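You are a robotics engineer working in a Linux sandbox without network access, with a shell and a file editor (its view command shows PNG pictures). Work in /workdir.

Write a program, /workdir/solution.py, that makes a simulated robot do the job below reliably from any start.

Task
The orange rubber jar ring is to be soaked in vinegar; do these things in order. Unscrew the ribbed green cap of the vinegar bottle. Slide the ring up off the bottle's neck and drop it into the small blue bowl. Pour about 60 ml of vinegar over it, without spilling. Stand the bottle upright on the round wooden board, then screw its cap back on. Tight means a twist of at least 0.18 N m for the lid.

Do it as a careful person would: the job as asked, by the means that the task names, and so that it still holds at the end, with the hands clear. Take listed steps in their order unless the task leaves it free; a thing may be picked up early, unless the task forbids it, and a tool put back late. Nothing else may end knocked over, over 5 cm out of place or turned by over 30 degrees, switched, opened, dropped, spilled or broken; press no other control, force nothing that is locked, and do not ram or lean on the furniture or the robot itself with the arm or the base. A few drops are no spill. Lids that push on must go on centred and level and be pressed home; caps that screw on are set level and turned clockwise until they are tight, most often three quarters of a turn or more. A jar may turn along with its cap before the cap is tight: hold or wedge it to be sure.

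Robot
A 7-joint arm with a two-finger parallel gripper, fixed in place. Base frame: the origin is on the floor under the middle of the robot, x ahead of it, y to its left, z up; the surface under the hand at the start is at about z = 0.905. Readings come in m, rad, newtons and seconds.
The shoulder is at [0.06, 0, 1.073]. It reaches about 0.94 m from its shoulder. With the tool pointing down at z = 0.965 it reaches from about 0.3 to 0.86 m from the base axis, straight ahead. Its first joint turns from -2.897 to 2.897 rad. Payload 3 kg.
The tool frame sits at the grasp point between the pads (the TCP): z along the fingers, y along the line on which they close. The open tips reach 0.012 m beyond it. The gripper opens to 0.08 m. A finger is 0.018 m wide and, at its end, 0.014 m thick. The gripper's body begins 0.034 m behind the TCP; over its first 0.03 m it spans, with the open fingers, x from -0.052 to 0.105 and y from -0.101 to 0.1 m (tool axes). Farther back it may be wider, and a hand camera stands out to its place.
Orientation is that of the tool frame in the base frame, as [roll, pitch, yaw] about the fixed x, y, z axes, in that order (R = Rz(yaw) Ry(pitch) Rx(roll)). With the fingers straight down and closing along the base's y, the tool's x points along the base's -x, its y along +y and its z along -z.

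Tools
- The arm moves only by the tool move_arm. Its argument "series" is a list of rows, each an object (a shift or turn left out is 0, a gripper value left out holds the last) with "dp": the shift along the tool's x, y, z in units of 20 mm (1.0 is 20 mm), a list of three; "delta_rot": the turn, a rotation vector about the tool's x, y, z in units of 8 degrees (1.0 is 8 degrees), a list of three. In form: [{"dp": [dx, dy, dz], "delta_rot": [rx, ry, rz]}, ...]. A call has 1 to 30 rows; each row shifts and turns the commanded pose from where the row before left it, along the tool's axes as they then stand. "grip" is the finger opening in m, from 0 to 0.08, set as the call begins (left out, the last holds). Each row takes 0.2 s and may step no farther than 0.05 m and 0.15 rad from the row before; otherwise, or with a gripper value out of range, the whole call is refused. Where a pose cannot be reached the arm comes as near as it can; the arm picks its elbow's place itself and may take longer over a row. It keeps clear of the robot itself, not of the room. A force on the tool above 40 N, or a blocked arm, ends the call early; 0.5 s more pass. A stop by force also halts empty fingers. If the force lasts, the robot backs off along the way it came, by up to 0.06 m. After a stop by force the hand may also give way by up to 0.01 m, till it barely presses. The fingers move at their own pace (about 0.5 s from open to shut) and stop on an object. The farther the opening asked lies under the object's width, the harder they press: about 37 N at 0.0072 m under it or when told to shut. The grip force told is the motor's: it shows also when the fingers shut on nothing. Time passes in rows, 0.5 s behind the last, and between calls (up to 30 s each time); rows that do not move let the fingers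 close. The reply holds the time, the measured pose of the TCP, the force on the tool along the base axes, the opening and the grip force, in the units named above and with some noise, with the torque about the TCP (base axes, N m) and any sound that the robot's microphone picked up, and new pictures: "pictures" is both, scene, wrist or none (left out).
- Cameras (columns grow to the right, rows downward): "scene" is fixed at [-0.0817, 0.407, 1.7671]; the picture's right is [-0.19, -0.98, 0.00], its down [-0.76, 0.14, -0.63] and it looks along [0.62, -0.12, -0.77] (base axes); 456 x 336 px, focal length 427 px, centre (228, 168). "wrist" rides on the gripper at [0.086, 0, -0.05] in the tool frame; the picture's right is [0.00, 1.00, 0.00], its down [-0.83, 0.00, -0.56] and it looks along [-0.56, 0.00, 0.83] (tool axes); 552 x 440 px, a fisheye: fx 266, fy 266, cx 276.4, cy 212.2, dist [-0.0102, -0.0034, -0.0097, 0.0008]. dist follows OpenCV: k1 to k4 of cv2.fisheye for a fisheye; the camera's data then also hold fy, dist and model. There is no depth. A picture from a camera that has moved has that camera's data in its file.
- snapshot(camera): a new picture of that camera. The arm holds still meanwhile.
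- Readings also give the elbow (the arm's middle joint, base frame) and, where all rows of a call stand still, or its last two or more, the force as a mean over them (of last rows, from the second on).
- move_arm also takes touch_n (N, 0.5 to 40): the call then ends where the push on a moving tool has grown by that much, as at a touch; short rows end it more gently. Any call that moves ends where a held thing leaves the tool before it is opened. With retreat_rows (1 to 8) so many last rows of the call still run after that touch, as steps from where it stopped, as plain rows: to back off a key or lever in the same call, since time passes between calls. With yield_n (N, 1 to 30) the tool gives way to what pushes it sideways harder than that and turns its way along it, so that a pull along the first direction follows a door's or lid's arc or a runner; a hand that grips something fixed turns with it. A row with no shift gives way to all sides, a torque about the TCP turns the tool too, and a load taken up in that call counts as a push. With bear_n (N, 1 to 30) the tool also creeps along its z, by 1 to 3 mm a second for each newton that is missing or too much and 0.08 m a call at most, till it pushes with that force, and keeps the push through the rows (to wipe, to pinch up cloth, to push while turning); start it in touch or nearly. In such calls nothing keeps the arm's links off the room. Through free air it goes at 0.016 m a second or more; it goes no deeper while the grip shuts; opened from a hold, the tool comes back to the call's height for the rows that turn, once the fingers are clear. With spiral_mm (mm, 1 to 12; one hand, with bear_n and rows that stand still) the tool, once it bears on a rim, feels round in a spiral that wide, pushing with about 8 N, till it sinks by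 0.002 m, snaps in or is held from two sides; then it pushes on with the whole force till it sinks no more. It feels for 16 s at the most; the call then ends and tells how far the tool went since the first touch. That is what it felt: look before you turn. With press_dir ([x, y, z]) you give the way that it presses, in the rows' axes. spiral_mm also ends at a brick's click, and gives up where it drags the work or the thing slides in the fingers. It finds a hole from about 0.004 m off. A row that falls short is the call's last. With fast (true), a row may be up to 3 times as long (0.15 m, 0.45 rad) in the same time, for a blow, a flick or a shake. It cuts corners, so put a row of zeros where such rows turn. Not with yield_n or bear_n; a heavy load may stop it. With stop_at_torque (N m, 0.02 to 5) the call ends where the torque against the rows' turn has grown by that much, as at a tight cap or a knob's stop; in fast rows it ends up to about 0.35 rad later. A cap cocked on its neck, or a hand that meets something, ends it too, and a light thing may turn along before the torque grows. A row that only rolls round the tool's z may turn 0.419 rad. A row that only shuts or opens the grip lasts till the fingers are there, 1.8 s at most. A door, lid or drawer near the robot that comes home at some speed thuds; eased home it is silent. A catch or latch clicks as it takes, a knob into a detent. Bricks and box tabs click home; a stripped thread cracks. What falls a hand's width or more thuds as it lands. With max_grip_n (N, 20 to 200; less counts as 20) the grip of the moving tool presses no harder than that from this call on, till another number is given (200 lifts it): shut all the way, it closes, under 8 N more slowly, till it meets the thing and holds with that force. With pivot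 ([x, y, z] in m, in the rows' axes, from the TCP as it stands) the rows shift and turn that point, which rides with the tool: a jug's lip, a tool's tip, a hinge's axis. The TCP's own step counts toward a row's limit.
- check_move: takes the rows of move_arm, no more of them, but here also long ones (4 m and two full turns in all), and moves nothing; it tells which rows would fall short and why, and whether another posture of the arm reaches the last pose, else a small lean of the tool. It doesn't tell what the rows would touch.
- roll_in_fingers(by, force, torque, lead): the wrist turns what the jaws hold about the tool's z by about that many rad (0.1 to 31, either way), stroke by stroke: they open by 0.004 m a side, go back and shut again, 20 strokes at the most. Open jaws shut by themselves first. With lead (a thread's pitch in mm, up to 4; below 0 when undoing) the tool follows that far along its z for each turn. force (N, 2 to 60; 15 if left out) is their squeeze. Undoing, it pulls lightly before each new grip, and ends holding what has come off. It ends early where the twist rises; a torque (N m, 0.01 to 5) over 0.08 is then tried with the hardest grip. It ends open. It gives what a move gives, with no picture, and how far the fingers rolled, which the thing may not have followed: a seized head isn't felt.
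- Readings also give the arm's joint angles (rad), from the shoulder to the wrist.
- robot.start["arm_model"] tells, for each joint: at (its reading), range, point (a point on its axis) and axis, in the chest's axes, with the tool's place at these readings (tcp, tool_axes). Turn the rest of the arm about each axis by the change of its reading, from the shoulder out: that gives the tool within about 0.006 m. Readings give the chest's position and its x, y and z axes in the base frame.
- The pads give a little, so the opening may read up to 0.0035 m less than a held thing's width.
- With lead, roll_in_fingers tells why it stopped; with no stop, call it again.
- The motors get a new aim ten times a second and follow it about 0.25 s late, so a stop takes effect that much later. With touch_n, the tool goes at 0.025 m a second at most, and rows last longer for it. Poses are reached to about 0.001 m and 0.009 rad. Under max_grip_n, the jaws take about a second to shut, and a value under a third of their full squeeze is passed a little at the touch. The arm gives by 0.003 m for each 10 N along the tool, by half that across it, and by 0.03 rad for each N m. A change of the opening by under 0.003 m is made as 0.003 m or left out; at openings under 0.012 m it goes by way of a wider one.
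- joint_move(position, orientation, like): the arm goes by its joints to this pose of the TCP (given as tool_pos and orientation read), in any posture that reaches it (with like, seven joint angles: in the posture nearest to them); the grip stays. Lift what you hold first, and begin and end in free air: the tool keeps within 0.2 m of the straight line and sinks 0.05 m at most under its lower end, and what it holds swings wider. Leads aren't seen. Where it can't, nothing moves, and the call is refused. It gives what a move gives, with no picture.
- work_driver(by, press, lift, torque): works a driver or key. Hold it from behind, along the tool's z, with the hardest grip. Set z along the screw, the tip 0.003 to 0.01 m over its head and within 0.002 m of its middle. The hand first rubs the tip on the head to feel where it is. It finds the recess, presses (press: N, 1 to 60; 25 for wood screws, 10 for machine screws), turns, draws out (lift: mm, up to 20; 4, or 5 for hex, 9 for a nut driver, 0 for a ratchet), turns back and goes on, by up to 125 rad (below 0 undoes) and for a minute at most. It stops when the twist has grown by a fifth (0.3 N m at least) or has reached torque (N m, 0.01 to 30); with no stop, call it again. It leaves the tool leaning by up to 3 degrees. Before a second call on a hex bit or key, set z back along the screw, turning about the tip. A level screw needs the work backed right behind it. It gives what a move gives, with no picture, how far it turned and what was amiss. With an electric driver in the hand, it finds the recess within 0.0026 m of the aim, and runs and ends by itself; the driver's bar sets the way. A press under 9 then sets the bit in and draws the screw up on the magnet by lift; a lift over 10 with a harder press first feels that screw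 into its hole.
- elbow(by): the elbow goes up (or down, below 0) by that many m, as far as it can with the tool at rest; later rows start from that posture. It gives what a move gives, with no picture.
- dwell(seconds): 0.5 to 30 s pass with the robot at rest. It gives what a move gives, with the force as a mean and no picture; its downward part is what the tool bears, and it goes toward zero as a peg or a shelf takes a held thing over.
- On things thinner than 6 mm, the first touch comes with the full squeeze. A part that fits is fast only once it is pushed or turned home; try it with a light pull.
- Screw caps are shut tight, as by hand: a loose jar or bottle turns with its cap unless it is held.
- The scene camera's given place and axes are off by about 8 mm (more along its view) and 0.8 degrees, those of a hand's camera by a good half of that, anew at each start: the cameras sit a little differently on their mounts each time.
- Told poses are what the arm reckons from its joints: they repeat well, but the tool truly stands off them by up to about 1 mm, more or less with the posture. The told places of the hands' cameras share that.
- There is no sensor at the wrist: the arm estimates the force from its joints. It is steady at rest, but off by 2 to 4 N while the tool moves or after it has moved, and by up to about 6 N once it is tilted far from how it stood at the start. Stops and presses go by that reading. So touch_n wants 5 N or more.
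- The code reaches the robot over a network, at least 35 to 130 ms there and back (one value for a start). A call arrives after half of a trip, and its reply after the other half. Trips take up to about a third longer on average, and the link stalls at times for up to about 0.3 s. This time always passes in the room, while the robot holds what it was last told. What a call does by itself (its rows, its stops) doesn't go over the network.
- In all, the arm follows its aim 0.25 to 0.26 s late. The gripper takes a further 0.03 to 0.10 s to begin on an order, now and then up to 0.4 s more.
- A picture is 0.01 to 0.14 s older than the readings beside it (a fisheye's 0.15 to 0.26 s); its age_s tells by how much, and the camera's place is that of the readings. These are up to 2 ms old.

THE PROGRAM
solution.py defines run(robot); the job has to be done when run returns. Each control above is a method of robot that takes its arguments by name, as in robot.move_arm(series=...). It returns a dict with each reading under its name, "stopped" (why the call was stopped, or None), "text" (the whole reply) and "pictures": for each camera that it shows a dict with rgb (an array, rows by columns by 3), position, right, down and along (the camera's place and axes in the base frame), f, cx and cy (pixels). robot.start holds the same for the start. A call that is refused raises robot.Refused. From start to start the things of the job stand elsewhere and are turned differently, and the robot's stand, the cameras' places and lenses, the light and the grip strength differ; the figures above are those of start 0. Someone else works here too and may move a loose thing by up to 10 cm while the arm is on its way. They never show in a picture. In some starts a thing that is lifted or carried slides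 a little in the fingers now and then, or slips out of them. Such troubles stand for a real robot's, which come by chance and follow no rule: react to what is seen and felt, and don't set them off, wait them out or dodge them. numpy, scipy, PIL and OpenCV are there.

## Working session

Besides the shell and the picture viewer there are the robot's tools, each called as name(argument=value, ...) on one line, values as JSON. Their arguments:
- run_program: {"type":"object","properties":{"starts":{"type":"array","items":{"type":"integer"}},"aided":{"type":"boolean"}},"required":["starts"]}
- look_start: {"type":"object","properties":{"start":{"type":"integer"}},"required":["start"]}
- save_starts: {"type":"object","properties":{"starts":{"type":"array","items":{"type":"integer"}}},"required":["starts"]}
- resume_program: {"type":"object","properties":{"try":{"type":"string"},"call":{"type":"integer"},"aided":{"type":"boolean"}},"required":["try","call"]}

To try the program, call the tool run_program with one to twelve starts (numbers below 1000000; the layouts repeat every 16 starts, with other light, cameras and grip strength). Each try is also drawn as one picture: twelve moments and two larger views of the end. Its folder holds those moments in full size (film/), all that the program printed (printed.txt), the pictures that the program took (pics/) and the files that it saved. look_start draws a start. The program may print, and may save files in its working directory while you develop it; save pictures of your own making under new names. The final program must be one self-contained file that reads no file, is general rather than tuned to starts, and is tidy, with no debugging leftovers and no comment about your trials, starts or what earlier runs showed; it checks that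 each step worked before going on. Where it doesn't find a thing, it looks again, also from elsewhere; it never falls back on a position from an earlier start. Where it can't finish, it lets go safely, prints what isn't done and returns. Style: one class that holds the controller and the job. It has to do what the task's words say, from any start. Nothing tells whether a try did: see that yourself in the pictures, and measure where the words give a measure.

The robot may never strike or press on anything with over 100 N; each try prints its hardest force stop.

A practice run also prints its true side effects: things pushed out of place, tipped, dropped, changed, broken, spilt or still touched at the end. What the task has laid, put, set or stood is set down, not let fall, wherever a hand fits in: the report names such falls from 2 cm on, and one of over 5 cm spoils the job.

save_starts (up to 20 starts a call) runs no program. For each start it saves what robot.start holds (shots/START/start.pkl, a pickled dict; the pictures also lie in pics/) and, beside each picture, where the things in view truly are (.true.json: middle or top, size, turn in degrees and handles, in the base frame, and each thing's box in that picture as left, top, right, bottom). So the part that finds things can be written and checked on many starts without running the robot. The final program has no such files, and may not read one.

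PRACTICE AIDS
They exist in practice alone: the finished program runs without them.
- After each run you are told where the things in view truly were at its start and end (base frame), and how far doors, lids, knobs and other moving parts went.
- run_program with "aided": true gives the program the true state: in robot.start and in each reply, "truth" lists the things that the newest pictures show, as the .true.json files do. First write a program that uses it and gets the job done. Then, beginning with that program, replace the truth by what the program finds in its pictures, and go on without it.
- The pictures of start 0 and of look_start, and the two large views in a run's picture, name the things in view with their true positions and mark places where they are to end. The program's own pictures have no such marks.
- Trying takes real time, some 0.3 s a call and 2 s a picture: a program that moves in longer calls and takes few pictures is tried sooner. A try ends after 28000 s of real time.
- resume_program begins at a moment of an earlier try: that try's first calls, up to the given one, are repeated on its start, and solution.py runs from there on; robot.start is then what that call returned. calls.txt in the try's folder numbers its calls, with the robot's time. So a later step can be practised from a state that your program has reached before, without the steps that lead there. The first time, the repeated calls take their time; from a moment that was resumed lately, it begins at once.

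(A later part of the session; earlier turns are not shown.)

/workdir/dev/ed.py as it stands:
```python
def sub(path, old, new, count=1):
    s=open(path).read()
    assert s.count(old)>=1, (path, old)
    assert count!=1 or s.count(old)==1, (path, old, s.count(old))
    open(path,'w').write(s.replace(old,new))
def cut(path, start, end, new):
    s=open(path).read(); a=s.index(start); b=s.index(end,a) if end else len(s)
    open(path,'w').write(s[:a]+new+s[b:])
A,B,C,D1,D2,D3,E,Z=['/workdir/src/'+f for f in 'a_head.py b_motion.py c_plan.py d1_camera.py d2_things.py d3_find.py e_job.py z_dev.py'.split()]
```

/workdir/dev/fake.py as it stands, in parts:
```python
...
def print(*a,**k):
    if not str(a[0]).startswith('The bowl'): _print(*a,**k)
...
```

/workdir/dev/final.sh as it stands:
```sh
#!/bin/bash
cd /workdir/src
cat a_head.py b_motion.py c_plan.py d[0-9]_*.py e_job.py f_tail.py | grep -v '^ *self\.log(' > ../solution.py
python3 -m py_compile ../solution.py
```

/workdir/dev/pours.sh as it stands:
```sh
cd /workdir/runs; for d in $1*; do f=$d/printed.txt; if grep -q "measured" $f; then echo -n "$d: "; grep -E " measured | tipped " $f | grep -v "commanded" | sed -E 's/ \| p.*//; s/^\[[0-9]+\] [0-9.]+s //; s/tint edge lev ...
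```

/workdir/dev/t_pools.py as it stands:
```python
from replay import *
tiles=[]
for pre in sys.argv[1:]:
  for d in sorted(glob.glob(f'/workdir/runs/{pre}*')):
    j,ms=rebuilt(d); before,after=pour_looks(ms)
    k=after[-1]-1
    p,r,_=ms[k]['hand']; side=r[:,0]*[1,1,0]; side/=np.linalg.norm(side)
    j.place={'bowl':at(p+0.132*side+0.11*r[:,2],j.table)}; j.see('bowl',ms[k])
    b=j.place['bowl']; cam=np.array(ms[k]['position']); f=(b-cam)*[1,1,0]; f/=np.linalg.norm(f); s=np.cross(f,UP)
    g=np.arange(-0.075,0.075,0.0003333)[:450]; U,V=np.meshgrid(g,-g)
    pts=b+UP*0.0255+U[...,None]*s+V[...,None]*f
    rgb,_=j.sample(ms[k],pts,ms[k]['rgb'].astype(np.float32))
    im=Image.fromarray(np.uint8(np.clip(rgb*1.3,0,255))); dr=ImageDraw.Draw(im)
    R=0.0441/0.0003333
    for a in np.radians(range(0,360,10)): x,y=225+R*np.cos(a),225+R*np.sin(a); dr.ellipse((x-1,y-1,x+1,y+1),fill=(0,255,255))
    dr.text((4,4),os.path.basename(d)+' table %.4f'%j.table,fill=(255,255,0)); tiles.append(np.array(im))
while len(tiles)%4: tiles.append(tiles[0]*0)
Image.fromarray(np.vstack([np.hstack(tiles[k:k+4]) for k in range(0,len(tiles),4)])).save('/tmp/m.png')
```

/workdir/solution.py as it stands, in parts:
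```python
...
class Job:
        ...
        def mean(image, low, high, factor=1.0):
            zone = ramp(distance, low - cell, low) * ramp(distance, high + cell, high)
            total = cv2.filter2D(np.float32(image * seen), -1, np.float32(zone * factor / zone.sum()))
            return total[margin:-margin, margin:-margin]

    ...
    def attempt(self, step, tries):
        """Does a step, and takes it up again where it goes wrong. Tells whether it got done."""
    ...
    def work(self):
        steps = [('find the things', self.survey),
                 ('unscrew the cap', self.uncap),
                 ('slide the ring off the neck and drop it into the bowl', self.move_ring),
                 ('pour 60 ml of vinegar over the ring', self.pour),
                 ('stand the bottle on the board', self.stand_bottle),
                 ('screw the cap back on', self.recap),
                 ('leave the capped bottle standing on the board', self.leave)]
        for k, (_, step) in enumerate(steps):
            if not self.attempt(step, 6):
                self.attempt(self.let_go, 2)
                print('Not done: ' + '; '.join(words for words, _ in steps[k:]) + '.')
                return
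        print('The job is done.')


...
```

```bash
cd /workdir/dev; sh pours.sh 050 | cut -c1-240; grep -E " twist |lift test|>> " ../runs/050_start330/printed.txt | cut -c1-130 | head -50; cat ../src/f_tail.py; sed -n '/^def run/,$p' ../src/z_dev.py; cat > /tmp/x_hard.py <<'E'
HARD = 37.5
E
sh build.sh /tmp/x_hard.py; grep -n "^HARD" ../solution.py
```

```text
050_start330: (83.01) [35 - 39 34 ] (83.81) [63 60 60 52 ] Trouble: the cap left the fingers. Trouble: it found no way there; nothing moved. Trouble: it found no way there; nothing moved. The bowl holds about 60 ml. 
050_start331: (79.92) [33 - 37 32 ] (81.00) [53 49 59 53 ] (81.06) [56 51 67 54 ] The bowl holds about 56 ml. 
050_start346: (79.80) [35 34 33 36 ] (80.49) [49 48 54 48 ] (80.60) [58 56 63 52 ] Trouble: the bottle left the fingers. The bowl holds about 58 ml. 
050_start362: (85.02) [35 - 35 33 ] (85.70) [60 56 55 50 ] Trouble: the cap left the fingers. The bowl holds about 56 ml. 
[0] 0.0s >> survey [ 0.49 -0.18  0.05  1.66  0.01  1.67  0.54] | p [0.4744 0.2519 1.3112] F [0.0, 0.0, 0.0] w 0.0801 0.1 
[18] 29.0s >> unscrew [ 0.61 -0.03  0.03  1.63  0.49  1.72 -1.92] | p [0.4058 0.3886 1.2652] F [-0.6, 2.7, 0.6] w 0.0801 0.0 
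[18] 29.0s >> take_cap [ 0.61 -0.03  0.03  1.63  0.49  1.72 -1.92] bottle | p [0.4058 0.3886 1.2652] F [-0.6, 2.7, 0.6] w 0.0801 0
[39] 58.6s twist 26.667 rise -2.6 0.159 [-1.502   0.4699] | p [0.5824 0.6405 1.1397] F [-0.7, 1.0, 28.0] w 0.0306 36.5 
[41] 61.0s twist 53.333 rise -2.4 0.072 [-1.102   0.4699] | p [0.5828 0.6405 1.1399] F [-4.1, -0.1, 34.5] w 0.0306 36.6 
[42] 62.6s twist 80.0 rise -2.0 0.089 [-0.102  -0.4301] | p [0.5838 0.6396 1.1403] F [-5.4, 3.1, 35.5] w 0.0306 36.9 
[62] 82.4s twist 106.667 rise -2.1 0.079 [-0.6615  0.0625] | p [0.5823 0.6399 1.1424] F [1.4, 1.0, 33.8] w 0.0306 37.3 
[63] 84.0s twist 133.333 rise -2.1 -0.009 [-0.5615 -0.2375] | p [0.5824 0.6396 1.1424] F [-0.4, 2.7, 35.2] w 0.0306 37.0 
[64] 85.5s twist 160.0 rise -2.1 0.214 [-0.2615 -0.3375] | p [0.5827 0.6395 1.1424] F [-1.6, 5.2, 36.3] w 0.0306 37.4 
[83] 104.2s twist 186.667 rise -2.1 -0.169 [-0.6663 -0.0666] | p [0.5822 0.6395 1.1427] F [0.6, 2.2, 33.1] w 0.0309 36.9 
[84] 105.8s twist 213.333 rise -2.6 0.101 [-0.4663  0.1334] | p [0.5824 0.6397 1.1422] F [0.9, 4.6, 35.3] w 0.0309 37.0 
[85] 107.3s twist 240.0 rise -2.9 0.175 [-0.5663  0.0334] | p [0.5823 0.6396 1.1419] F [-0.5, 5.2, 35.5] w 0.0306 36.8 
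[104] 126.8s twist 266.667 rise -2.8 0.175 [-0.618  -0.1136] | p [0.5817 0.6396 1.1429] F [0.5, -0.2, 33.5] w 0.0309 36.9 
[105] 128.4s twist 293.333 rise -2.8 0.204 [-0.618  -0.2136] | p [0.5817 0.6395 1.1429] F [-0.8, 2.3, 34.6] w 0.0309 36.8 
[106] 130.0s twist 320.0 rise -2.8 0.237 [ 0.282  -0.1136] | p [0.5826 0.6396 1.1429] F [-2.0, 2.5, 35.7] w 0.0309 36.4 
[126] 149.5s twist 346.667 rise -3.3 -0.138 [-0.879  -0.0788] | p [0.5811 0.6392 1.1421] F [-0.5, 1.2, 32.6] w 0.0309 37.1 
[127] 151.1s twist 373.333 rise -3.4 -0.052 [-0.779  -0.2788] | p [0.5812 0.639  1.142 ] F [-1.1, 3.6, 34.6] w 0.0309 37.2 
[128] 152.7s twist 400.0 rise -3.5 0.171 [ 0.821  -0.4788] | p [0.5828 0.6388 1.1419] F [-2.2, 4.3, 36.5] w 0.0309 37.4 
[143] 168.7s twist 26.667 rise 0.1 -0.145 [-0.6497  0.4375] | p [0.5818 0.6395 1.1445] F [-0.6, 1.7, 10.3] w 0.0306 37.2 
[144] 170.2s twist 53.333 rise 0.1 0.022 [-0.6497 -0.0625] | p [0.5818 0.639  1.1445] F [-1.9, 2.4, 11.6] w 0.0306 37.3 
[145] 171.8s twist 80.0 rise 0.3 0.064 [-0.0497  0.1375] | p [0.5824 0.6392 1.1447] F [-2.0, 4.0, 12.6] w 0.0306 37.3 
[162] 189.6s twist 106.667 rise 0.3 0.003 [-0.3037  0.2852] | p [0.5818 0.6391 1.1447] F [-1.6, 1.9, 12.3] w 0.0306 37.2 
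[163] 191.1s twist 133.333 rise 0.3 -0.001 [-0.4037  0.7852] | p [0.5817 0.6396 1.1447] F [-1.7, 3.2, 11.3] w 0.0306 37.2 
[164] 192.7s twist 160.0 rise 0.3 0.24 [-0.4037 -0.9148] | p [0.5817 0.6379 1.1447] F [-0.8, 4.5, 14.7] w 0.0306 36.7 
[181] 210.3s twist 186.667 rise -3.3 -0.145 [-0.4026  0.0432] | p [0.5814 0.6393 1.1421] F [-3.9, 0.8, 5.4] w 0.0306 36.9 
[184] 213.7s twist 213.333 rise -3.3 -0.14 [ 0.0974 -0.1568] | p [0.5819 0.6391 1.1421] F [-3.2, -0.2, 8.5] w 0.0306 37.4 
[186] 216.1s twist 240.0 rise -3.3 -0.043 [ 0.2974 -0.5568] | p [0.5821 0.6387 1.1421] F [-2.5, 1.3, 12.0] w 0.0306 36.8 
[203] 233.7s twist 266.667 rise -3.3 -0.217 [-0.2531  0.0216] | p [0.5817 0.6396 1.1448] F [-0.7, 1.2, 11.9] w 0.0306 37.3 
[207] 237.8s lift test 1.207 0.53 | p [0.5888 0.6261 1.1745] F [-1.7, 0.6, -3.0] w 0.0306 37.2 
[208] 238.8s >> put_down [ 0.26  0.49  0.84  1.46 -1.01  0.79 -2.16] | p [0.5621 0.596  1.2038] F [-0.6, 1.3, -3.4] w 0.0306 37.2 
[211] 243.1s >> recover [ 0.26  0.03  0.65  2.37 -1.06  0.96 -0.97] | p [0.4468 0.3319 0.9812] F [-1.7, 0.6, -1.8] w 0.0 28.8 
[217] 249.4s >> seek_cap [ 0.31 -0.12  0.69  2.35 -0.86  1.04 -1.11] | p [0.4133 0.3512 1.0411] F [-1.3, 0.0, -3.2] w 0.0798 0.1 
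[228] 266.6s >> roll_over [ 0.82 -0.09 -0.08  2.47 -0.01  0.76 -2.65] | p [0.4037 0.3177 0.9671] F [-1.3, 1.3, -1.9] w 0.0798 0.1 
[242] 293.2s >> roll_over [ 2.41  1.07 -1.88  2.45  1.02  1.37  1.51] | p [0.3915 0.2772 1.0061] F [-1.5, 1.7, -0.7] w 0.0801 0.1 
[256] 318.7s >> recover [ 2.4   1.07 -1.88  2.44  1.02  1.37  1.5 ] | p [0.3958 0.2768 1.0062] F [-0.9, 1.8, -1.2] w 0.0795 0.0 
[262] 324.3s >> seek_cap [ 2.37  1.13 -2.01  2.35  0.96  1.54  1.5 ] | p [0.3956 0.2765 1.0717] F [-2.0, 0.6, -1.6] w 0.0795 0.0 
[264] 326.0s >> recover [ 2.37  1.13 -2.01  2.35  0.96  1.54  1.5 ] | p [0.3957 0.2765 1.0715] F [-2.0, 0.5, -1.4] w 0.0795 0.0 
[270] 331.6s >> seek_cap [ 2.34  1.12 -2.12  2.23  0.88  1.68  1.51] | p [0.3951 0.2759 1.1368] F [-2.0, 0.7, -2.2] w 0.0795 0.1 
[281] 349.3s >> fetch_ring [ 0.95 -0.16 -0.2   2.55 -0.04  0.75 -2.35] | p [0.3811 0.3015 0.9662] F [-2.4, 1.1, -0.3] w 0.0795 0.0
[294] 370.7s >> drop_ring [ 0.85  0.51  0.28  1.42 -1.64  1.   -2.89] | p [0.5489 0.636  1.187 ] F [-0.9, 0.8, -5.5] w 0.0021 36.8
[302] 382.9s >> ring_in_bowl [ 1.16  0.04  0.25  1.97 -0.82  1.33 -2.76] | p [0.2798 0.5164 1.1296] F [-1.8, -0.8, -3.4] w 0.0261 
[304] 384.8s >> pour [ 1.16  0.04  0.25  1.97 -0.82  1.34 -2.76] | p [0.2797 0.5166 1.1296] F [-1.8, -1.0, -3.2] w 0.0261 0.0 
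[304] 384.8s >> take_bottle [ 1.16  0.04  0.25  1.97 -0.82  1.34 -2.76] | p [0.2797 0.5166 1.1296] F [-1.8, -1.0, -3.2] w 0.0261 0
[346] 464.7s >> stand_bottle [ 0.6   0.26 -0.09  2.04  1.65  1.52  0.85] | p [0.4715 0.4637 1.1073] F [-0.6, 6.0, -8.7] w 0.0636 3
[358] 485.1s >> recap [ 0.46  0.04 -0.22  2.05  1.92  1.04  0.96] | p [0.6586 0.2829 1.2148] F [-0.5, 3.7, -3.5] w 0.0801 0.1 
[358] 485.1s >> take_cap [ 0.46  0.04 -0.22  2.05  1.92  1.04  0.96] cap | p [0.6586 0.2829 1.2148] F [-0.5, 3.7, -3.5] w 0.0801 0
[369] 504.0s >> seat_cap [ 0.63 -0.08  0.14  2.37  0.21  0.93 -2.1 ] | p [0.3816 0.3486 0.9925] F [-1.2, 0.6, -1.5] w 0.0306 36.8 
[387] 531.9s twist 35.0 rise -0.4 -0.077 [0. 0.] | p [0.6787 0.3372 1.1569] F [-1.5, 2.2, 11.5] w 0.0306 37.7 
[388] 533.9s twist 70.0 rise -0.8 0.056 [0.  0.2] | p [0.6787 0.3374 1.1565] F [-0.8, 2.1, 8.9] w 0.0306 37.0 
[390] 536.6s twist 105.0 rise -1.2 0.033 [ 0.  -0.3] | p [0.6787 0.3369 1.1561] F [-1.0, 1.5, 9.6] w 0.0306 36.9 


def run(robot):
    Job(robot).work()
def run(robot):
    spy = Spy(robot)
    try:
        _run(spy)
    except Exception:
        traceback.print_exc()
    finally:
        pickle.dump(spy.calls, open('calls.pkl', 'wb')); pickle.dump(spy.notes, open('notes.pkl', 'wb'))
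        print('cpu %.0f' % _time.process_time() + '\n' * 1900)
60:HARD, GENTLE = 33.5, 12.0   # presses on the cap in N; the hard one keeps the bottle's foot from turning
1457:HARD = 37.5
```

run_program(starts=[330,343])

```text
start 330: the program ran to its end; ended at 576 s after 459 calls; force stops 3, the hardest at 42 N; side effects: none; picture: runs/051_start330/film.png
truly, at the start (base frame, m): condiment bottle middle [0.584, 0.641, 1.021], turned -169.0 degrees; rubber jar seal middle [0.584, 0.641, 1.077], turned -169.0 degrees; small bowl middle [0.303, 0.512, 0.938], turned -8.0 degrees; round cheese board middle [0.679, 0.341, 0.912], turned 56.0 degrees; lid middle [0.584, 0.641, 1.132], turned -169.0 degrees
truly, at the end (base frame, m): condiment bottle middle [0.689, 0.333, 1.035], turned 34.0 degrees; small bowl middle [0.303, 0.512, 0.938], turned -8.0 degrees; round cheese board middle [0.68, 0.341, 0.912], turned 55.0 degrees; lid middle [0.689, 0.333, 1.146], turned 128.0 degrees; lilac bunch middle [1.047, 0.194, 1.231], turned -135.0 degrees
tool passed its limit at 41 N (the readings are from after the stop); the commanded pose is now the measured one
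   sight bottle None
   sight bottle None
   sight bottle None
   aimed bottle None
[452] 569.1s twist 315.0 rise -15.6 0.19 [ 0.1528 -0.7552] | p [0.6887 0.3334 1.1524] F [-0.6, -0.2, 27.8] w 0.0309 36.8 
[457] 573.9s tight True -1.4 -15.6 | p [0.6837 0.3231 1.2166] F [-0.7, 1.0, -1.6] w 0.0798 0.1 
   [458] spot board w n1 reach 0.015 score 1.14 err None [0.6788 0.3403 0.9068]
   [458] spot bottle w n1 reach 0.015 score 1.60 err None [0.6878 0.3342 0.9208]
The job is done.
cpu 13

start 343: the program ran to its end; ended at 463 s after 327 calls; force stops 2, the hardest at 40 N; side effects: none; picture: runs/051_start343/film.png
truly, at the start (base frame, m): condiment bottle middle [0.622, 0.069, 1.021], turned 131.0 degrees; rubber jar seal middle [0.622, 0.069, 1.077], turned 131.0 degrees; small bowl middle [0.699, 0.221, 0.938], turned 53.0 degrees; round cheese board middle [0.733, -0.294, 0.912], turned -7.0 degrees; lid middle [0.622, 0.069, 1.132], turned 131.0 degrees
truly, at the end (base frame, m): condiment bottle middle [0.733, -0.293, 1.035], turned -92.0 degrees; rubber jar seal middle [0.692, 0.231, 0.921], turned -108.0 degrees; small bowl middle [0.699, 0.221, 0.938], turned 53.0 degrees; round cheese board middle [0.733, -0.294, 0.912], turned -9.0 degrees; lid middle [0.733, -0.293, 1.146], turned -53.0 degrees; lilac bunch middle [0.476, -0.552, 1.231], turned 135.0 degrees; tall vase middle [0.488, -0.573, 1.055], turned 135.0 degrees
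5 rise -4.0 0.426 [-0.4081 -0.4685] | p [ 0.7325 -0.2935  1.1544] F [-0.6, -1.7, 34.2] w 0.0305 37.8 
[320] 455.9s twist 325.0 rise -4.3 0.297 [ 0.3919 -0.3685] | p [ 0.7333 -0.2934  1.1541] F [-2.6, -1.1, 34.3] w 0.0305 38.0 
[325] 460.9s tight True -1.4 -4.3 | p [ 0.7176 -0.2859  1.2179] F [-0.7, -1.9, -0.1] w 0.0798 0.0 
   [326] spot board w n1 reach 0.015 score 0.99 err None [ 0.7329 -0.2938  0.9048]
   [326] spot board w n1 reach 0.130 score 0.99 err None [ 0.7329 -0.2938  0.9048]
   [326] spot bottle w n1 reach 0.015 score 1.53 err None [ 0.7367 -0.2953  0.9188]
The job is done.
cpu 12
```

```bash
cd /workdir/dev; sh pours.sh 051 | cut -c1-240; grep -hE "left the|no way there" ../runs/050_start3{30,62}/printed.txt ../runs/051_start330/printed.txt | grep -v "^Trouble" | cut -c1-230; echo; grep -lE "no way there" ../runs/*/printed.txt | wc -l;  grep -lE "no way there" ../runs/04*/printed.txt; sed -n '/def rate/,$p' ../src/c_plan.py
```

```text
051_start330: (83.01) [40 - 41 31 ] (83.58) [55 53 72 51 ] Trouble: the fingers missed the ring. The bowl holds about 55 ml. 
051_start343: (82.38) [31 - 26 32 ] (83.07) [51 46 46 45 ] (83.58) [62 55 55 57 ] The bowl holds about 57 ml. 
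   [211] move_arm stopped in row 3: the held thing left the tool; the commanded pose is now the measured one
[211] 243.1s !!RAISED put_down RuntimeError('the cap left the fingers') | p [0.4468 0.3319 0.9812] F [-1.7, 0.6, -1.8] w 0.0 28.8 
[256] 318.7s !!RAISED seek_cap Refused('it found no way there; nothing moved') | p [0.3958 0.2768 1.0062] F [-0.9, 1.8, -1.2] w 0.0795 0.0 
[264] 326.0s !!RAISED seek_cap Refused('it found no way there; nothing moved') | p [0.3957 0.2765 1.0715] F [-2.0, 0.5, -1.4] w 0.0795 0.0 
   [131] move_arm stopped in row 10: the held thing left the tool; the commanded pose is now the measured one
[131] 168.6s !!RAISED put_down RuntimeError('the cap left the fingers') | p [0.4268 0.3178 0.9468] F [-0.8, -0.2, 1.3] w 0.0 24.6 

3
    def rate(self, paths, meant=()):
        """Ranks the ways to run through any of these equally long lists of poses.

        Gives (cost, index of the path, first posture, last posture), cheapest first.
        """
        seeds = self.seeds(paths[0][0][0])
        ps = np.array([[p for p, _ in path] for path in paths])
        rs = np.array([[r for _, r in path] for path in paths])
        index = np.repeat(np.arange(len(paths)), len(seeds))
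        first, error, _ = self.solve(np.tile(seeds, (len(paths), 1)), ps[index, 0], rs[index, 0], 16)
        keep = error < 1e-3
        first, index = first[keep], index[keep]
        q, cost = first, np.zeros(len(first))
        for k in range(ps.shape[1]):
            if not len(q):
                return []
            q, error, dexterity = self.solve(q, ps[index, k], rs[index, k], 3)
            room = np.minimum(q - self.limits[0], self.limits[1] - q)
            room[:, 3] = np.minimum(room[:, 3], q[:, 3] - 0.5)
            gap = self.clearance(q, meant)
            elbow = self.forward(q)[2][:, 3, 2] - self.shoulder[2]
            cramp = 2 * np.exp(-room / 0.15).sum(1) + 0.04 / (dexterity + 1e-3)
            sag = 0.5 * np.exp(-elbow / 0.1) + 3 * np.maximum(0, -0.3 - q[:, 1])
            cost = np.maximum(cost, cramp + sag + 3 * np.exp(-np.maximum(gap, 0) / 0.02))
            keep = (error < 1e-3) & (room.min(1) > 0.08) & (gap > 0.008) & (q[:, 1] > -0.75) & (elbow > 0.05)
            q, first, index, cost = q[keep], first[keep], index[keep], cost[keep]
        return [(cost[i], index[i], first[i], q[i]) for i in np.argsort(cost)]

    def raised(self, q, rise):
        """The posture near q that holds the tool so much higher and a little nearer."""
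        p, r, _, _ = self.forward(q[None])
        return self.solve(q[None], p + rise * (UP - 0.3 * way(self.bearing(p[0]))), r, 8)[0][0]

    def leg(self, start, goal, least_gap):
        """The stops of a clear move by the joints from start to goal, or None."""
        line = np.linspace(start, goal, 25)
        ps, rs, _, _ = self.forward(line)
        if self.clearance(line).min() < least_gap or (self.held == 'bottle' and rs[:, 2, 0].min() < np.cos(20 * DEG)):
            return None
        for stops in ([24], [12, 24], [6, 12, 18, 24]):
            parts = [ps[a:b + 1] for a, b in zip([0] + stops, stops)]
            if all(np.linalg.norm(part - np.linspace(part[0], part[-1], len(part)), axis=1).max() < 0.15
                   and part[:, 2].min() > min(part[0, 2], part[-1, 2]) - 0.035 for part in parts):
                return list(line[stops])
        return None

    def route(self, start, goal):
        """Postures that lead from start to goal clear of everything, going higher where they must, or None."""
        least_gap = min(0.03, self.clearance(np.array([start, goal])).min() - 0.003)
        for rises in ({}, {0.5: 0.1}, {0: 0.2}, {1: 0.2}, {0.5: 0.22}, {0: 0.2, 1: 0.2},
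                      {0: 0.2, 0.5: 0.3, 1: 0.2}):
            vias = [self.raised(start + share * (goal - start), rise) for share, rise in rises.items()]
            legs = [self.leg(a, b, least_gap) for a, b in zip([start] + vias, vias + [goal])]
            if all(legs):
                return np.array(sum(legs, []))
        return None

    def choose(self, paths, meant=()):
        """The best path that the arm can get to from where it is: its index and the route, or None.

        With the open bottle in the hand the forearm cannot roll over to the other side.
        """
        reluctance = 0.3 if self.held == 'bottle' else 0.1
        dislike = [0.5 * sum(np.trace(r.T @ path[0][1]) > 2.8 for r in self.shunned) for path in paths]
        ranked = [(cost + dislike[index] + reluctance * np.abs(first - self.q).max(), index, first)
                  for cost, index, first, _ in self.rate(paths, meant)
                  if self.held != 'bottle' or first[4] * self.q[4] > 0]
        for _, index, first in sorted(ranked, key=lambda item: item[0])[:60]:
            route = self.route(self.q, first)
            if route is not None:
                return index, route
        return None
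```

```bash
cd /workdir/dev; grep -n -A42 ">> fetch_ring" ../runs/051_start330/printed.txt | head -48 | cut -c1-190; grep -c "missed the ring" ../runs/04[4-9]*/printed.txt ../runs/05*/printed.txt | grep -v ":0"
```

```text
81:[242] 276.8s >> fetch_ring [ 0.1   0.01  0.9   2.37 -1.    1.02 -0.95] | p [0.4131 0.3516 0.9857] F [-1.4, -1.1, -3.7] w 0.0801 0.1 
82-   [245] spot bottle w n1 reach 0.015 score 1.53 err None [0.5809 0.6382 0.9068]
83-   [248] spot bottle w n1 reach 0.015 score 1.51 err None [0.5798 0.6373 0.9068]
84-[254] 294.7s !!RAISED fetch_ring RuntimeError('the fingers missed the ring') | p [0.5497 0.6343 1.0937] F [-2.3, 0.6, -5.5] w 0.0 27.7 
85-Trouble: the fingers missed the ring.
86-[254] 294.7s >> recover [ 0.78  0.61  0.37  1.5  -1.79  1.04  0.43] | p [0.5497 0.6343 1.0937] F [-2.3, 0.6, -5.5] w 0.0 27.7 
87-[260] 301.0s >> ring_in_bowl [ 0.8   0.45  0.41  1.61 -1.71  1.09  0.39] | p [0.4971 0.6289 1.1475] F [-1.9, 0.4, -5.6] w 0.0801 0.1 
88-   [262] spot bowl w n1 reach 0.015 score 1.86 err None [0.3013 0.511  0.9068]
89-   [262] spot ring w n1 reach 0.025 score 0.31 err None [0.2998 0.4896 0.9168]
90:[262] 304.1s >> fetch_ring [ 1.15  0.03  0.25  1.97 -0.82  1.34  0.38] | p [0.2816 0.5151 1.1303] F [-2.2, 1.8, -3.4] w 0.0801 0.1 
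91-   [266] spot bottle w n1 reach 0.015 score 1.52 err None [0.5825 0.6383 0.9068]
92-   [269] spot bottle w n1 reach 0.015 score 1.50 err None [0.5821 0.6383 0.9068]
93-[276] 327.3s >> drop_ring [ 0.94  0.51 -0.3   1.43  1.65  1.   -0.26] | p [0.5847 0.6055 1.1868] F [-0.5, 4.3, -1.4] w 0.0021 36.4 
94-   [278] spot bowl w n1 reach 0.015 score 1.84 err None [0.3027 0.5106 0.9068]
95-   [280] spot bowl w n1 reach 0.015 score 1.53 err None [0.3028 0.511  0.9068]
96-[284] 339.5s >> ring_in_bowl [ 1.12 -0.04 -0.25  2.07  0.84  1.19 -0.28] | p [0.3193 0.4943 1.1306] F [-1.0, 3.1, -1.2] w 0.0261 0.0 
97-   [286] spot bowl w n1 reach 0.015 score 1.84 err None [0.3027 0.5105 0.9068]
98-   [286] spot ring w n1 reach 0.025 score 2.16 err None [0.3133 0.5059 0.9168]
99-[286] 341.4s >> pour [ 1.12 -0.04 -0.25  2.07  0.85  1.19 -0.28] | p [0.3191 0.4944 1.1304] F [-1.0, 3.1, -1.1] w 0.0261 0.1 
100-[286] 341.4s >> take_bottle [ 1.12 -0.04 -0.25  2.07  0.85  1.19 -0.28] | p [0.3191 0.4944 1.1304] F [-1.0, 3.1, -1.1] w 0.0261 0.1 
101-   [289] spot bottle w n1 reach 0.015 score 1.22 err None [0.5833 0.6381 0.9068]
102-   [292] spot bottle w n1 reach 0.015 score 1.57 err None [0.5833 0.6378 0.9068]
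103-   [295] spot bottle w n1 reach 0.015 score 1.65 err None [0.5836 0.6378 0.9068]
104-[301] 364.7s level 125.358 0.965 | p [0.583  0.6357 1.0216] F [0.5, 3.8, -0.6] w 0.0636 37.2 
105-   [305] spot bowl w n1 reach 0.015 score 1.75 err None [0.3063 0.5087 0.9068]
106-   [309] spot bowl SCENE n1 reach 0.130 score 1.50 err None [0.2939 0.5265 0.9068]
107-[310] 376.8s nudged 83.096 -6.0 76.822 | p [0.4275 0.5597 1.0314] F [0.2, 5.3, -9.3] w 0.0636 36.9 
108-[311] 377.6s nudged 83.096 0.1 83.01 | p [0.4275 0.5599 1.0314] F [-0.4, 5.3, -7.6] w 0.0636 37.0 
109-[312] 387.1s tipped 83.096 83.01 | p [0.4275 0.5599 1.0316] F [-0.1, 5.1, -7.6] w 0.0636 37.0 
110-   [315] spot bowl w n1 reach 0.015 score 1.75 err None [0.3064 0.5087 0.9068]
111-[317] 393.9s level 111.27 0.422 | p [0.4715 0.4622 1.1069] F [0.1, 5.2, -8.0] w 0.0636 36.9 
112-[317] 393.9s measured 83.01 tint edge level tilt 39.554 None 40.853 31.249 | p [0.4715 0.4622 1.1069] F [0.1, 5.2, -8.0] w 0.0636 36.9 
113-   [320] spot bowl SCENE n1 reach 0.130 score 1.53 err None [0.2939 0.5259 0.9068]
114-[321] 398.8s nudged 83.566 -6.0 77.223 | p [0.428  0.5601 1.0312] F [0.2, 6.1, -7.9] w 0.0633 36.9 
115-[322] 399.6s nudged 83.566 0.1 83.697 | p [0.4281 0.5598 1.0317] F [1.4, 3.8, -6.8] w 0.0636 37.0 
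116-[323] 409.1s tipped 83.566 83.583 | p [0.4281 0.5599 1.0313] F [1.4, 3.9, -6.8] w 0.0636 36.8 
117-   [326] spot bowl w n1 reach 0.015 score 1.77 err None [0.306  0.5088 0.9068]
118-[328] 416.2s level 100.634 0.698 | p [0.4712 0.4631 1.1061] F [1.2, 5.0, -8.1] w 0.0636 37.2 
119-[328] 416.2s measured 83.583 tint edge level tilt 54.64 52.889 71.697 51.146 | p [0.4712 0.4631 1.1061] F [1.2, 5.0, -8.1] w 0.0636 37.2 
120-The bowl holds about 55 ml.
121-[328] 416.2s >> stand_bottle [ 0.65  0.26 -0.15  2.04  1.66  1.53  0.84] | p [0.4712 0.4631 1.1061] F [1.2, 5.0, -8.1] w 0.0636 37.2 
122-   [331] spot board w n1 reach 0.015 score 1.50 err None [0.6813 0.336  0.9068]
123-   [333] spot board SCENE n1 reach 0.130 score 0.86 err None [0.6666 0.3509 0.9068]
124-[334] 427.9s stood [ 0.0005 -0.0004 -0.0256] | p [0.6807 0.3328 1.0422] F [-1.9, 3.1, -6.3] w 0.0636 36.8 
125-   [340] spot board w n1 reach 0.015 score 0.63 err None [0.6788 0.3389 0.9068]
126-   [340] spot board w n1 reach 0.130 score 0.63 err None [0.6788 0.3389 0.9068]
127-   [340] spot bottle w n1 reach 0.015 score 1.38 err None [0.6817 0.3345 0.9208]
128-[340] 434.3s >> recap [ 0.48  0.04 -0.24  2.05  1.92  1.05  0.96] | p [0.6593 0.2821 1.2163] F [-0.3, 2.4, -2.9] w 0.0801 0.1 
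../runs/045_start112/printed.txt:4
../runs/051_start330/printed.txt:2
```

```bash
cd /workdir/runs; python3 - <<'E'
import re,glob,numpy as np
for f in sorted(glob.glob('04[89]_*/printed.txt')+glob.glob('050_*/printed.txt')):
    t=open(f).read()
    if '>> recap' not in t: continue
    t=t[t.rindex('>> recap'):]
    rows=[(float(m[1]),float(m[2]),eval(m[3])[2]) for m in re.finditer(r'twist ([\d.]+) rise \S+ (\S+) .*F (\[[^\]]*\])',t)]
    hard=[r[1] for r in rows if r[2]>22]; free=[r[1] for r in rows if r[2]<=22]
    print(f[:12],'free %.2f'%np.mean(free+hard[:2]),'last4 mean %.2f max %.2f'%(np.mean(hard[-4:]),max(hard)),np.round(hard,2))
E
cd ../dev; cat > /tmp/e.py <<'E'
from ed import *
sub(E,"self.attempt(step, 6)","self.attempt(step, 8)")
E
PYTHONPATH=. python3 /tmp/e.py; sh final.sh; md5sum ../solution.py; wc -l ../solution.py; awk 'length>120' ../solution.py | wc -l; python3 -m pyflakes ../solution.py 2>&1 | head; grep -n "self.log\|ASSIST\|pickle\|open(" ../solution.py
```

```text
048_start314 free 0.03 last4 mean 0.33 max 0.38 [0.06 0.06 0.03 0.09 0.3  0.38 0.33 0.28 0.33]
048_start315 free 0.02 last4 mean 0.34 max 0.42 [-0.09  0.05  0.06  0.11  0.32  0.3   0.3   0.32  0.42]
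048_start320 free -0.00 last4 mean 0.31 max 0.39 [ 0.12  0.01 -0.1  -0.1   0.06  0.26  0.31  0.28  0.38]
049_start331 free -0.06 last4 mean 0.22 max 0.43 [-0.17  0.05 -0.03 -0.01  0.17  0.24  0.43  0.15  0.05]
049_start336 free 0.11 last4 mean 0.37 max 0.46 [0.12 0.03 0.06 0.1  0.21 0.3  0.46 0.41 0.31]
049_start339 free 0.11 last4 mean 0.49 max 0.80 [0.14 0.18 0.38 0.32 0.1  0.51 0.72 0.56 0.46 0.8  0.49 0.21]
049_start340 free 0.13 last4 mean 0.47 max 0.59 [0.17 0.1  0.3  0.18 0.4  0.42 0.43 0.45 0.6 ]
049_start341 free -0.16 last4 mean 0.14 max 0.20 [-0.14 -0.21 -0.16 -0.3   0.01  0.14  0.04  0.18  0.2 ]
049_start342 free 0.00 last4 mean 0.23 max 0.38 [-0.26 -0.05  0.09  0.09  0.1   0.2   0.28  0.28  0.38  0.08  0.22  0.25]
049_start343 free -0.11 last4 mean 0.28 max 0.37 [-0.16 -0.08 -0.09 -0.01  0.25  0.22  0.26  0.27  0.37  0.21]
050_start330 free 0.01 last4 mean 0.32 max 0.43 [-0.    0.02  0.02 -0.08  0.04  0.43  0.34  0.41  0.1 ]
050_start331 free -0.05 last4 mean 0.26 max 0.33 [-0.08  0.03  0.05  0.02  0.24  0.27  0.24  0.33  0.2 ]
050_start346 free 0.14 last4 mean 0.43 max 0.63 [0.12 0.09 0.08 0.18 0.5  0.21 0.53 0.37 0.63]
050_start362 free 0.04 last4 mean 0.37 max 0.49 [ 0.05 -0.06  0.15  0.04  0.23  0.27  0.44  0.29  0.49]
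26db7cfe8be6196c9d4964d3e96f09e4  ../solution.py
1441 ../solution.py
0
python3.13: No module named pyflakes
```

run_program(starts=[400,401,402,403,404,405,406,407,408,409,410,411])

```text
start 400: the program ran to its end; ended at 386 s after 261 calls; force stops 0; side effects: none; picture: runs/052_start400/film.png
truly, at the start (base frame, m): condiment bottle middle [0.482, 0.576, 1.021], turned -107.0 degrees; rubber jar seal middle [0.482, 0.576, 1.077], turned -107.0 degrees; small bowl middle [0.363, 0.515, 0.938], turned -133.0 degrees; round cheese board middle [0.537, 0.178, 0.912], turned 72.0 degrees
truly, at the end (base frame, m): condiment bottle middle [0.542, 0.178, 1.035], turned 101.0 degrees; small bowl middle [0.363, 0.515, 0.938], turned -133.0 degrees; round cheese board middle [0.538, 0.179, 0.912], turned 71.0 degrees; lid middle [0.542, 0.178, 1.146], turned 80.0 degrees
The bowl holds about 57 ml.
The job is done.

start 401: the program ran to its end; ended at 359 s after 246 calls; force stops 0; side effects: none; picture: runs/052_start401/film.png
truly, at the start (base frame, m): condiment bottle middle [0.547, 0.392, 1.021], turned 179.0 degrees; rubber jar seal middle [0.547, 0.392, 1.077], turned 179.0 degrees; small bowl middle [0.264, 0.406, 0.938], turned -17.0 degrees; round cheese board middle [0.586, 0.095, 0.912], turned 130.0 degrees; lid middle [0.547, 0.392, 1.132], turned 179.0 degrees
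truly, at the end (base frame, m): condiment bottle middle [0.591, 0.092, 1.035], turned 52.0 degrees; small bowl middle [0.264, 0.406, 0.938], turned -17.0 degrees; round cheese board middle [0.587, 0.096, 0.912], turned 129.0 degrees; lid middle [0.591, 0.092, 1.146], turned 14.0 degrees
The bowl holds about 56 ml.
The job is done.

start 402: the program ran to its end; ended at 396 s after 280 calls; force stops 0; side effects: none; picture: runs/052_start402/film.png
truly, at the start (base frame, m): condiment bottle middle [0.493, 0.317, 1.021], turned 171.0 degrees; rubber jar seal middle [0.493, 0.317, 1.077], turned 171.0 degrees; small bowl middle [0.357, 0.422, 0.938], turned 109.0 degrees; round cheese board middle [0.721, 0.356, 0.912], turned 54.0 degrees; lid middle [0.493, 0.317, 1.132], turned 171.0 degrees
truly, at the end (base frame, m): condiment bottle middle [0.722, 0.357, 1.035], turned 29.0 degrees; small bowl middle [0.357, 0.422, 0.938], turned 109.0 degrees; round cheese board middle [0.721, 0.357, 0.912], turned 53.0 degrees; lid middle [0.722, 0.357, 1.146], turned -101.0 degrees
The bowl holds about 57 ml.
The job is done.

start 403: the program ran to its end; ended at 493 s after 378 calls; force stops 0; side effects: none; picture: runs/052_start403/film.png
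truly, at the start (base frame, m): condiment bottle middle [0.547, 0.622, 1.021], turned 172.0 degrees; rubber jar seal middle [0.547, 0.622, 1.077], turned 172.0 degrees; small bowl middle [0.397, 0.52, 0.938], turned -109.0 degrees; round cheese board middle [0.751, 0.421, 0.912], turned 7.0 degrees
truly, at the end (base frame, m): condiment bottle middle [0.749, 0.42, 1.035], turned -20.0 degrees; small bowl middle [0.397, 0.52, 0.938], turned -109.0 degrees; round cheese board middle [0.751, 0.422, 0.912], turned 6.0 degrees; lid middle [0.749, 0.42, 1.146], turned 16.0 degrees; lilac bunch middle [1.047, 0.194, 1.231], turned -135.0 degrees
The bowl holds about 62 ml.
The job is done.

start 404: the program ran to its end; ended at 394 s after 273 calls; force stops 0; side effects: none; picture: runs/052_start404/film.png
truly, at the start (base frame, m): condiment bottle middle [0.537, 0.458, 1.021], turned 174.0 degrees; rubber jar seal middle [0.537, 0.458, 1.077], turned 174.0 degrees; small bowl middle [0.276, 0.497, 0.938], turned -102.0 degrees; round cheese board middle [0.672, 0.375, 0.912], turned 46.0 degrees
truly, at the end (base frame, m): condiment bottle middle [0.682, 0.37, 1.035], turned 26.0 degrees; small bowl middle [0.276, 0.497, 0.938], turned -102.0 degrees; round cheese board middle [0.673, 0.375, 0.912], turned 45.0 degrees; lid middle [0.682, 0.37, 1.146], turned 21.0 degrees
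The bowl holds about 56 ml.
The job is done.

start 405: the program ran to its end; ended at 371 s after 245 calls; force stops 0; side effects: none; picture: runs/052_start405/film.png
truly, at the start (base frame, m): condiment bottle middle [0.75, 0.145, 1.021], turned 95.0 degrees; rubber jar seal middle [0.75, 0.145, 1.077], turned 95.0 degrees; small bowl middle [0.556, 0.128, 0.938], turned 55.0 degrees; round cheese board middle [0.579, -0.181, 0.912], turned -70.0 degrees; lid middle [0.75, 0.145, 1.132], turned 95.0 degrees
truly, at the end (base frame, m): condiment bottle middle [0.58, -0.184, 1.035], turned -65.0 degrees; small bowl middle [0.556, 0.128, 0.938], turned 55.0 degrees; round cheese board middle [0.579, -0.181, 0.912], turned -71.0 degrees; lid middle [0.58, -0.184, 1.146], turned -140.0 degrees
The bowl holds about 57 ml.
The job is done.

start 406: the program ran to its end; ended at 478 s after 366 calls; force stops 0; side effects: none; picture: runs/052_start406/film.png
truly, at the start (base frame, m): condiment bottle middle [0.491, 0.613, 1.021], turned 8.0 degrees; rubber jar seal middle [0.491, 0.613, 1.077], turned 8.0 degrees; small bowl middle [0.473, 0.408, 0.938], turned 11.0 degrees; round cheese board middle [0.77, 0.36, 0.912], turned -23.0 degrees; lid middle [0.491, 0.613, 1.132], turned 8.0 degrees
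truly, at the end (base frame, m): condiment bottle middle [0.769, 0.357, 1.035], turned -132.0 degrees; rubber jar seal middle [0.463, 0.395, 0.922], turned -60.0 degrees; small bowl middle [0.473, 0.408, 0.938], turned 11.0 degrees; round cheese board middle [0.77, 0.36, 0.912], turned -25.0 degrees; lid middle [0.769, 0.357, 1.146], turned -146.0 degrees
The bowl holds about 56 ml.
The job is done.

start 407: the program ran to its end; ended at 445 s after 299 calls; force stops 0; side effects: none; picture: runs/052_start407/film.png
truly, at the start (base frame, m): condiment bottle middle [0.622, 0.069, 1.021], turned 131.0 degrees; rubber jar seal middle [0.622, 0.069, 1.077], turned 131.0 degrees; small bowl middle [0.699, 0.221, 0.938], turned 53.0 degrees; round cheese board middle [0.733, -0.294, 0.912], turned -7.0 degrees; lid middle [0.622, 0.069, 1.132], turned 131.0 degrees
truly, at the end (base frame, m): condiment bottle middle [0.735, -0.293, 1.035], turned -69.0 degrees; small bowl middle [0.699, 0.221, 0.938], turned 53.0 degrees; round cheese board middle [0.734, -0.294, 0.912], turned -8.0 degrees; lid middle [0.735, -0.293, 1.146], turned 18.0 degrees; lilac bunch middle [0.476, -0.552, 1.231], turned 135.0 degrees; tall vase middle [0.488, -0.573, 1.055], turned 135.0 degrees
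The bowl holds about 61 ml.
The job is done.

start 408: the program ran to its end; ended at 352 s after 233 calls; force stops 0; side effects: none; picture: runs/052_start408/film.png
truly, at the start (base frame, m): condiment bottle middle [0.576, 0.382, 1.021], turned 23.0 degrees; rubber jar seal middle [0.576, 0.382, 1.077], turned 23.0 degrees; small bowl middle [0.439, 0.424, 0.938], turned 131.0 degrees; round cheese board middle [0.576, 0.154, 0.912], turned 131.0 degrees; lid middle [0.576, 0.382, 1.132], turned 23.0 degrees
truly, at the end (base frame, m): condiment bottle middle [0.577, 0.152, 1.035], turned -106.0 degrees; small bowl middle [0.439, 0.424, 0.938], turned 131.0 degrees; round cheese board middle [0.576, 0.155, 0.912], turned 130.0 degrees; lid middle [0.577, 0.152, 1.146], turned -172.0 degrees
The bowl holds about 56 ml.
The job is done.

start 409: the program ran to its end; ended at 419 s after 272 calls; force stops 0; side effects: none; picture: runs/052_start409/film.png
truly, at the start (base frame, m): condiment bottle middle [0.355, 0.379, 1.021], turned -164.0 degrees; rubber jar seal middle [0.355, 0.379, 1.077], turned -164.0 degrees; small bowl middle [0.437, 0.578, 0.938], turned 111.0 degrees; round cheese board middle [0.65, 0.391, 0.912], turned 104.0 degrees; lid middle [0.355, 0.379, 1.132], turned -164.0 degrees
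truly, at the end (base frame, m): condiment bottle middle [0.65, 0.387, 1.035], turned -26.0 degrees; small bowl middle [0.437, 0.578, 0.938], turned 111.0 degrees; round cheese board middle [0.65, 0.392, 0.912], turned 103.0 degrees; lid middle [0.65, 0.387, 1.146], turned -108.0 degrees
The bowl holds about 57 ml.
The job is done.

start 410: the program ran to its end; ended at 418 s after 312 calls; force stops 0; side effects: none; picture: runs/052_start410/film.png
truly, at the start (base frame, m): condiment bottle middle [0.584, 0.641, 1.021], turned -169.0 degrees; rubber jar seal middle [0.584, 0.641, 1.077], turned -169.0 degrees; small bowl middle [0.303, 0.512, 0.938], turned -8.0 degrees; round cheese board middle [0.679, 0.341, 0.912], turned 56.0 degrees
truly, at the end (base frame, m): condiment bottle middle [0.679, 0.338, 1.035], turned 40.0 degrees; small bowl middle [0.303, 0.512, 0.938], turned -8.0 degrees; round cheese board middle [0.679, 0.341, 0.912], turned 55.0 degrees; lid middle [0.679, 0.338, 1.146], turned 167.0 degrees
The bowl holds about 54 ml.
The job is done.

start 411: the program ran to its end; ended at 388 s after 258 calls; force stops 0; side effects: none; picture: runs/052_start411/film.png
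truly, at the start (base frame, m): condiment bottle middle [0.459, 0.248, 1.021], turned 18.0 degrees; rubber jar seal middle [0.459, 0.248, 1.077], turned 18.0 degrees; small bowl middle [0.509, 0.42, 0.938], turned 82.0 degrees; round cheese board middle [0.671, 0.247, 0.912], turned 41.0 degrees; lid middle [0.459, 0.248, 1.132], turned 18.0 degrees
truly, at the end (base frame, m): condiment bottle middle [0.678, 0.243, 1.035], turned -164.0 degrees; small bowl middle [0.509, 0.42, 0.938], turned 82.0 degrees; round cheese board middle [0.672, 0.247, 0.912], turned 40.0 degrees; lid middle [0.678, 0.243, 1.146], turned 160.0 degrees
The bowl holds about 60 ml.
The job is done.
```

```bash
cd /workdir/dev; timeout 560 python3 t_check.py 052 2>&1 | cut -c5-260; python3 t_pools.py 052
```

```text
start400 full 372 s0.94 [tint 27 edge None level 13 (raw 23 slide 3 s0.90)] [tint 56 edge 50 level 41 (raw 51 slide 3 s0.46)] [tint 63 edge 57 level 46 (raw 56 slide 3 s0.89)] | 57 ml
start401 full 436 s0.79 [tint 39 edge 37 level 38 (raw 38 slide 0 s0.77)] [tint 54 edge 50 level 64 (raw 64 slide 0 s0.77)] [tint 56 edge 53 level 67 (raw 67 slide 0 s0.82)] | 56 ml
start402 full 425 s0.67 [tint 36 edge 36 level 35 (raw 35 slide 0 s0.89)] [tint 48 edge 49 level 45 (raw 45 slide 0 s0.84)] [tint 57 edge 57 level 55 (raw 55 slide 0 s0.88)] | 57 ml
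start403 full 426 s0.79 [tint 38 edge 33 level 36 (raw 36 slide 0 s0.81)] [tint 51 edge 44 level 53 (raw 53 slide 0 s0.84)] [tint 62 edge 54 level 62 (raw 62 slide 0 s0.92)] | 62 ml
start404 full 409 s0.80 [tint 34 edge 34 level 22 (raw 33 slide 3 s0.78)] [tint 56 edge 55 level 45 (raw 53 slide 3 s0.77)] | 56 ml
start405 full 399 s0.94 [tint 30 edge None level 29 (raw 29 slide 0 s0.98)] [tint 51 edge 44 level 45 (raw 45 slide 0 s1.00)] [tint 61 edge 53 level 51 (raw 51 slide 0 s0.89)] | 57 ml
start406 full 355 s0.96 [tint 35 edge None level 33 (raw 33 slide 0 s0.91)] [tint 55 edge 48 level 49 (raw 49 slide 0 s0.90)] [tint 61 edge 55 level 55 (raw 55 slide 0 s0.90)] | 56 ml
start407 full 420 s0.78 [tint 26 edge None level 23 (raw 23 slide 0 s0.63)] [tint 46 edge 48 level 45 (raw 45 slide 0 s0.74)] [tint 50 edge 51 level 48 (raw 48 slide 0 s0.79)] [tint 62 edge 64 level 62 (raw 62 slide 0 s0.89)] | 61 ml
start408 full 425 s0.68 [tint 34 edge 37 level 34 (raw 34 slide 0 s0.54)] [tint 54 edge 56 level 56 (raw 56 slide 0 s0.57)] | 56 ml
start409 full 369 s0.86 [tint 34 edge 34 level 22 (raw 50 slide 10 s0.71)] [tint 52 edge 50 level 46 (raw 73 slide 10 s0.76)] [tint 57 edge 56 level 53 (raw 82 slide 10 s0.84)] | 57 ml
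start410 full 319 s0.85 [tint 43 edge 44 level 42 (raw 42 slide 0 s0.72)] [tint 54 edge 57 level 53 (raw 53 slide 0 s0.82)] | 54 ml
start411 full 325 s0.82 [tint 36 edge 33 level 33 (raw 33 slide 0 s0.98)] [tint 55 edge 51 level 50 (raw 50 slide 0 s0.97)] [tint 63 edge 60 level 59 (raw 59 slide 0 s0.97)] | 60 ml
```

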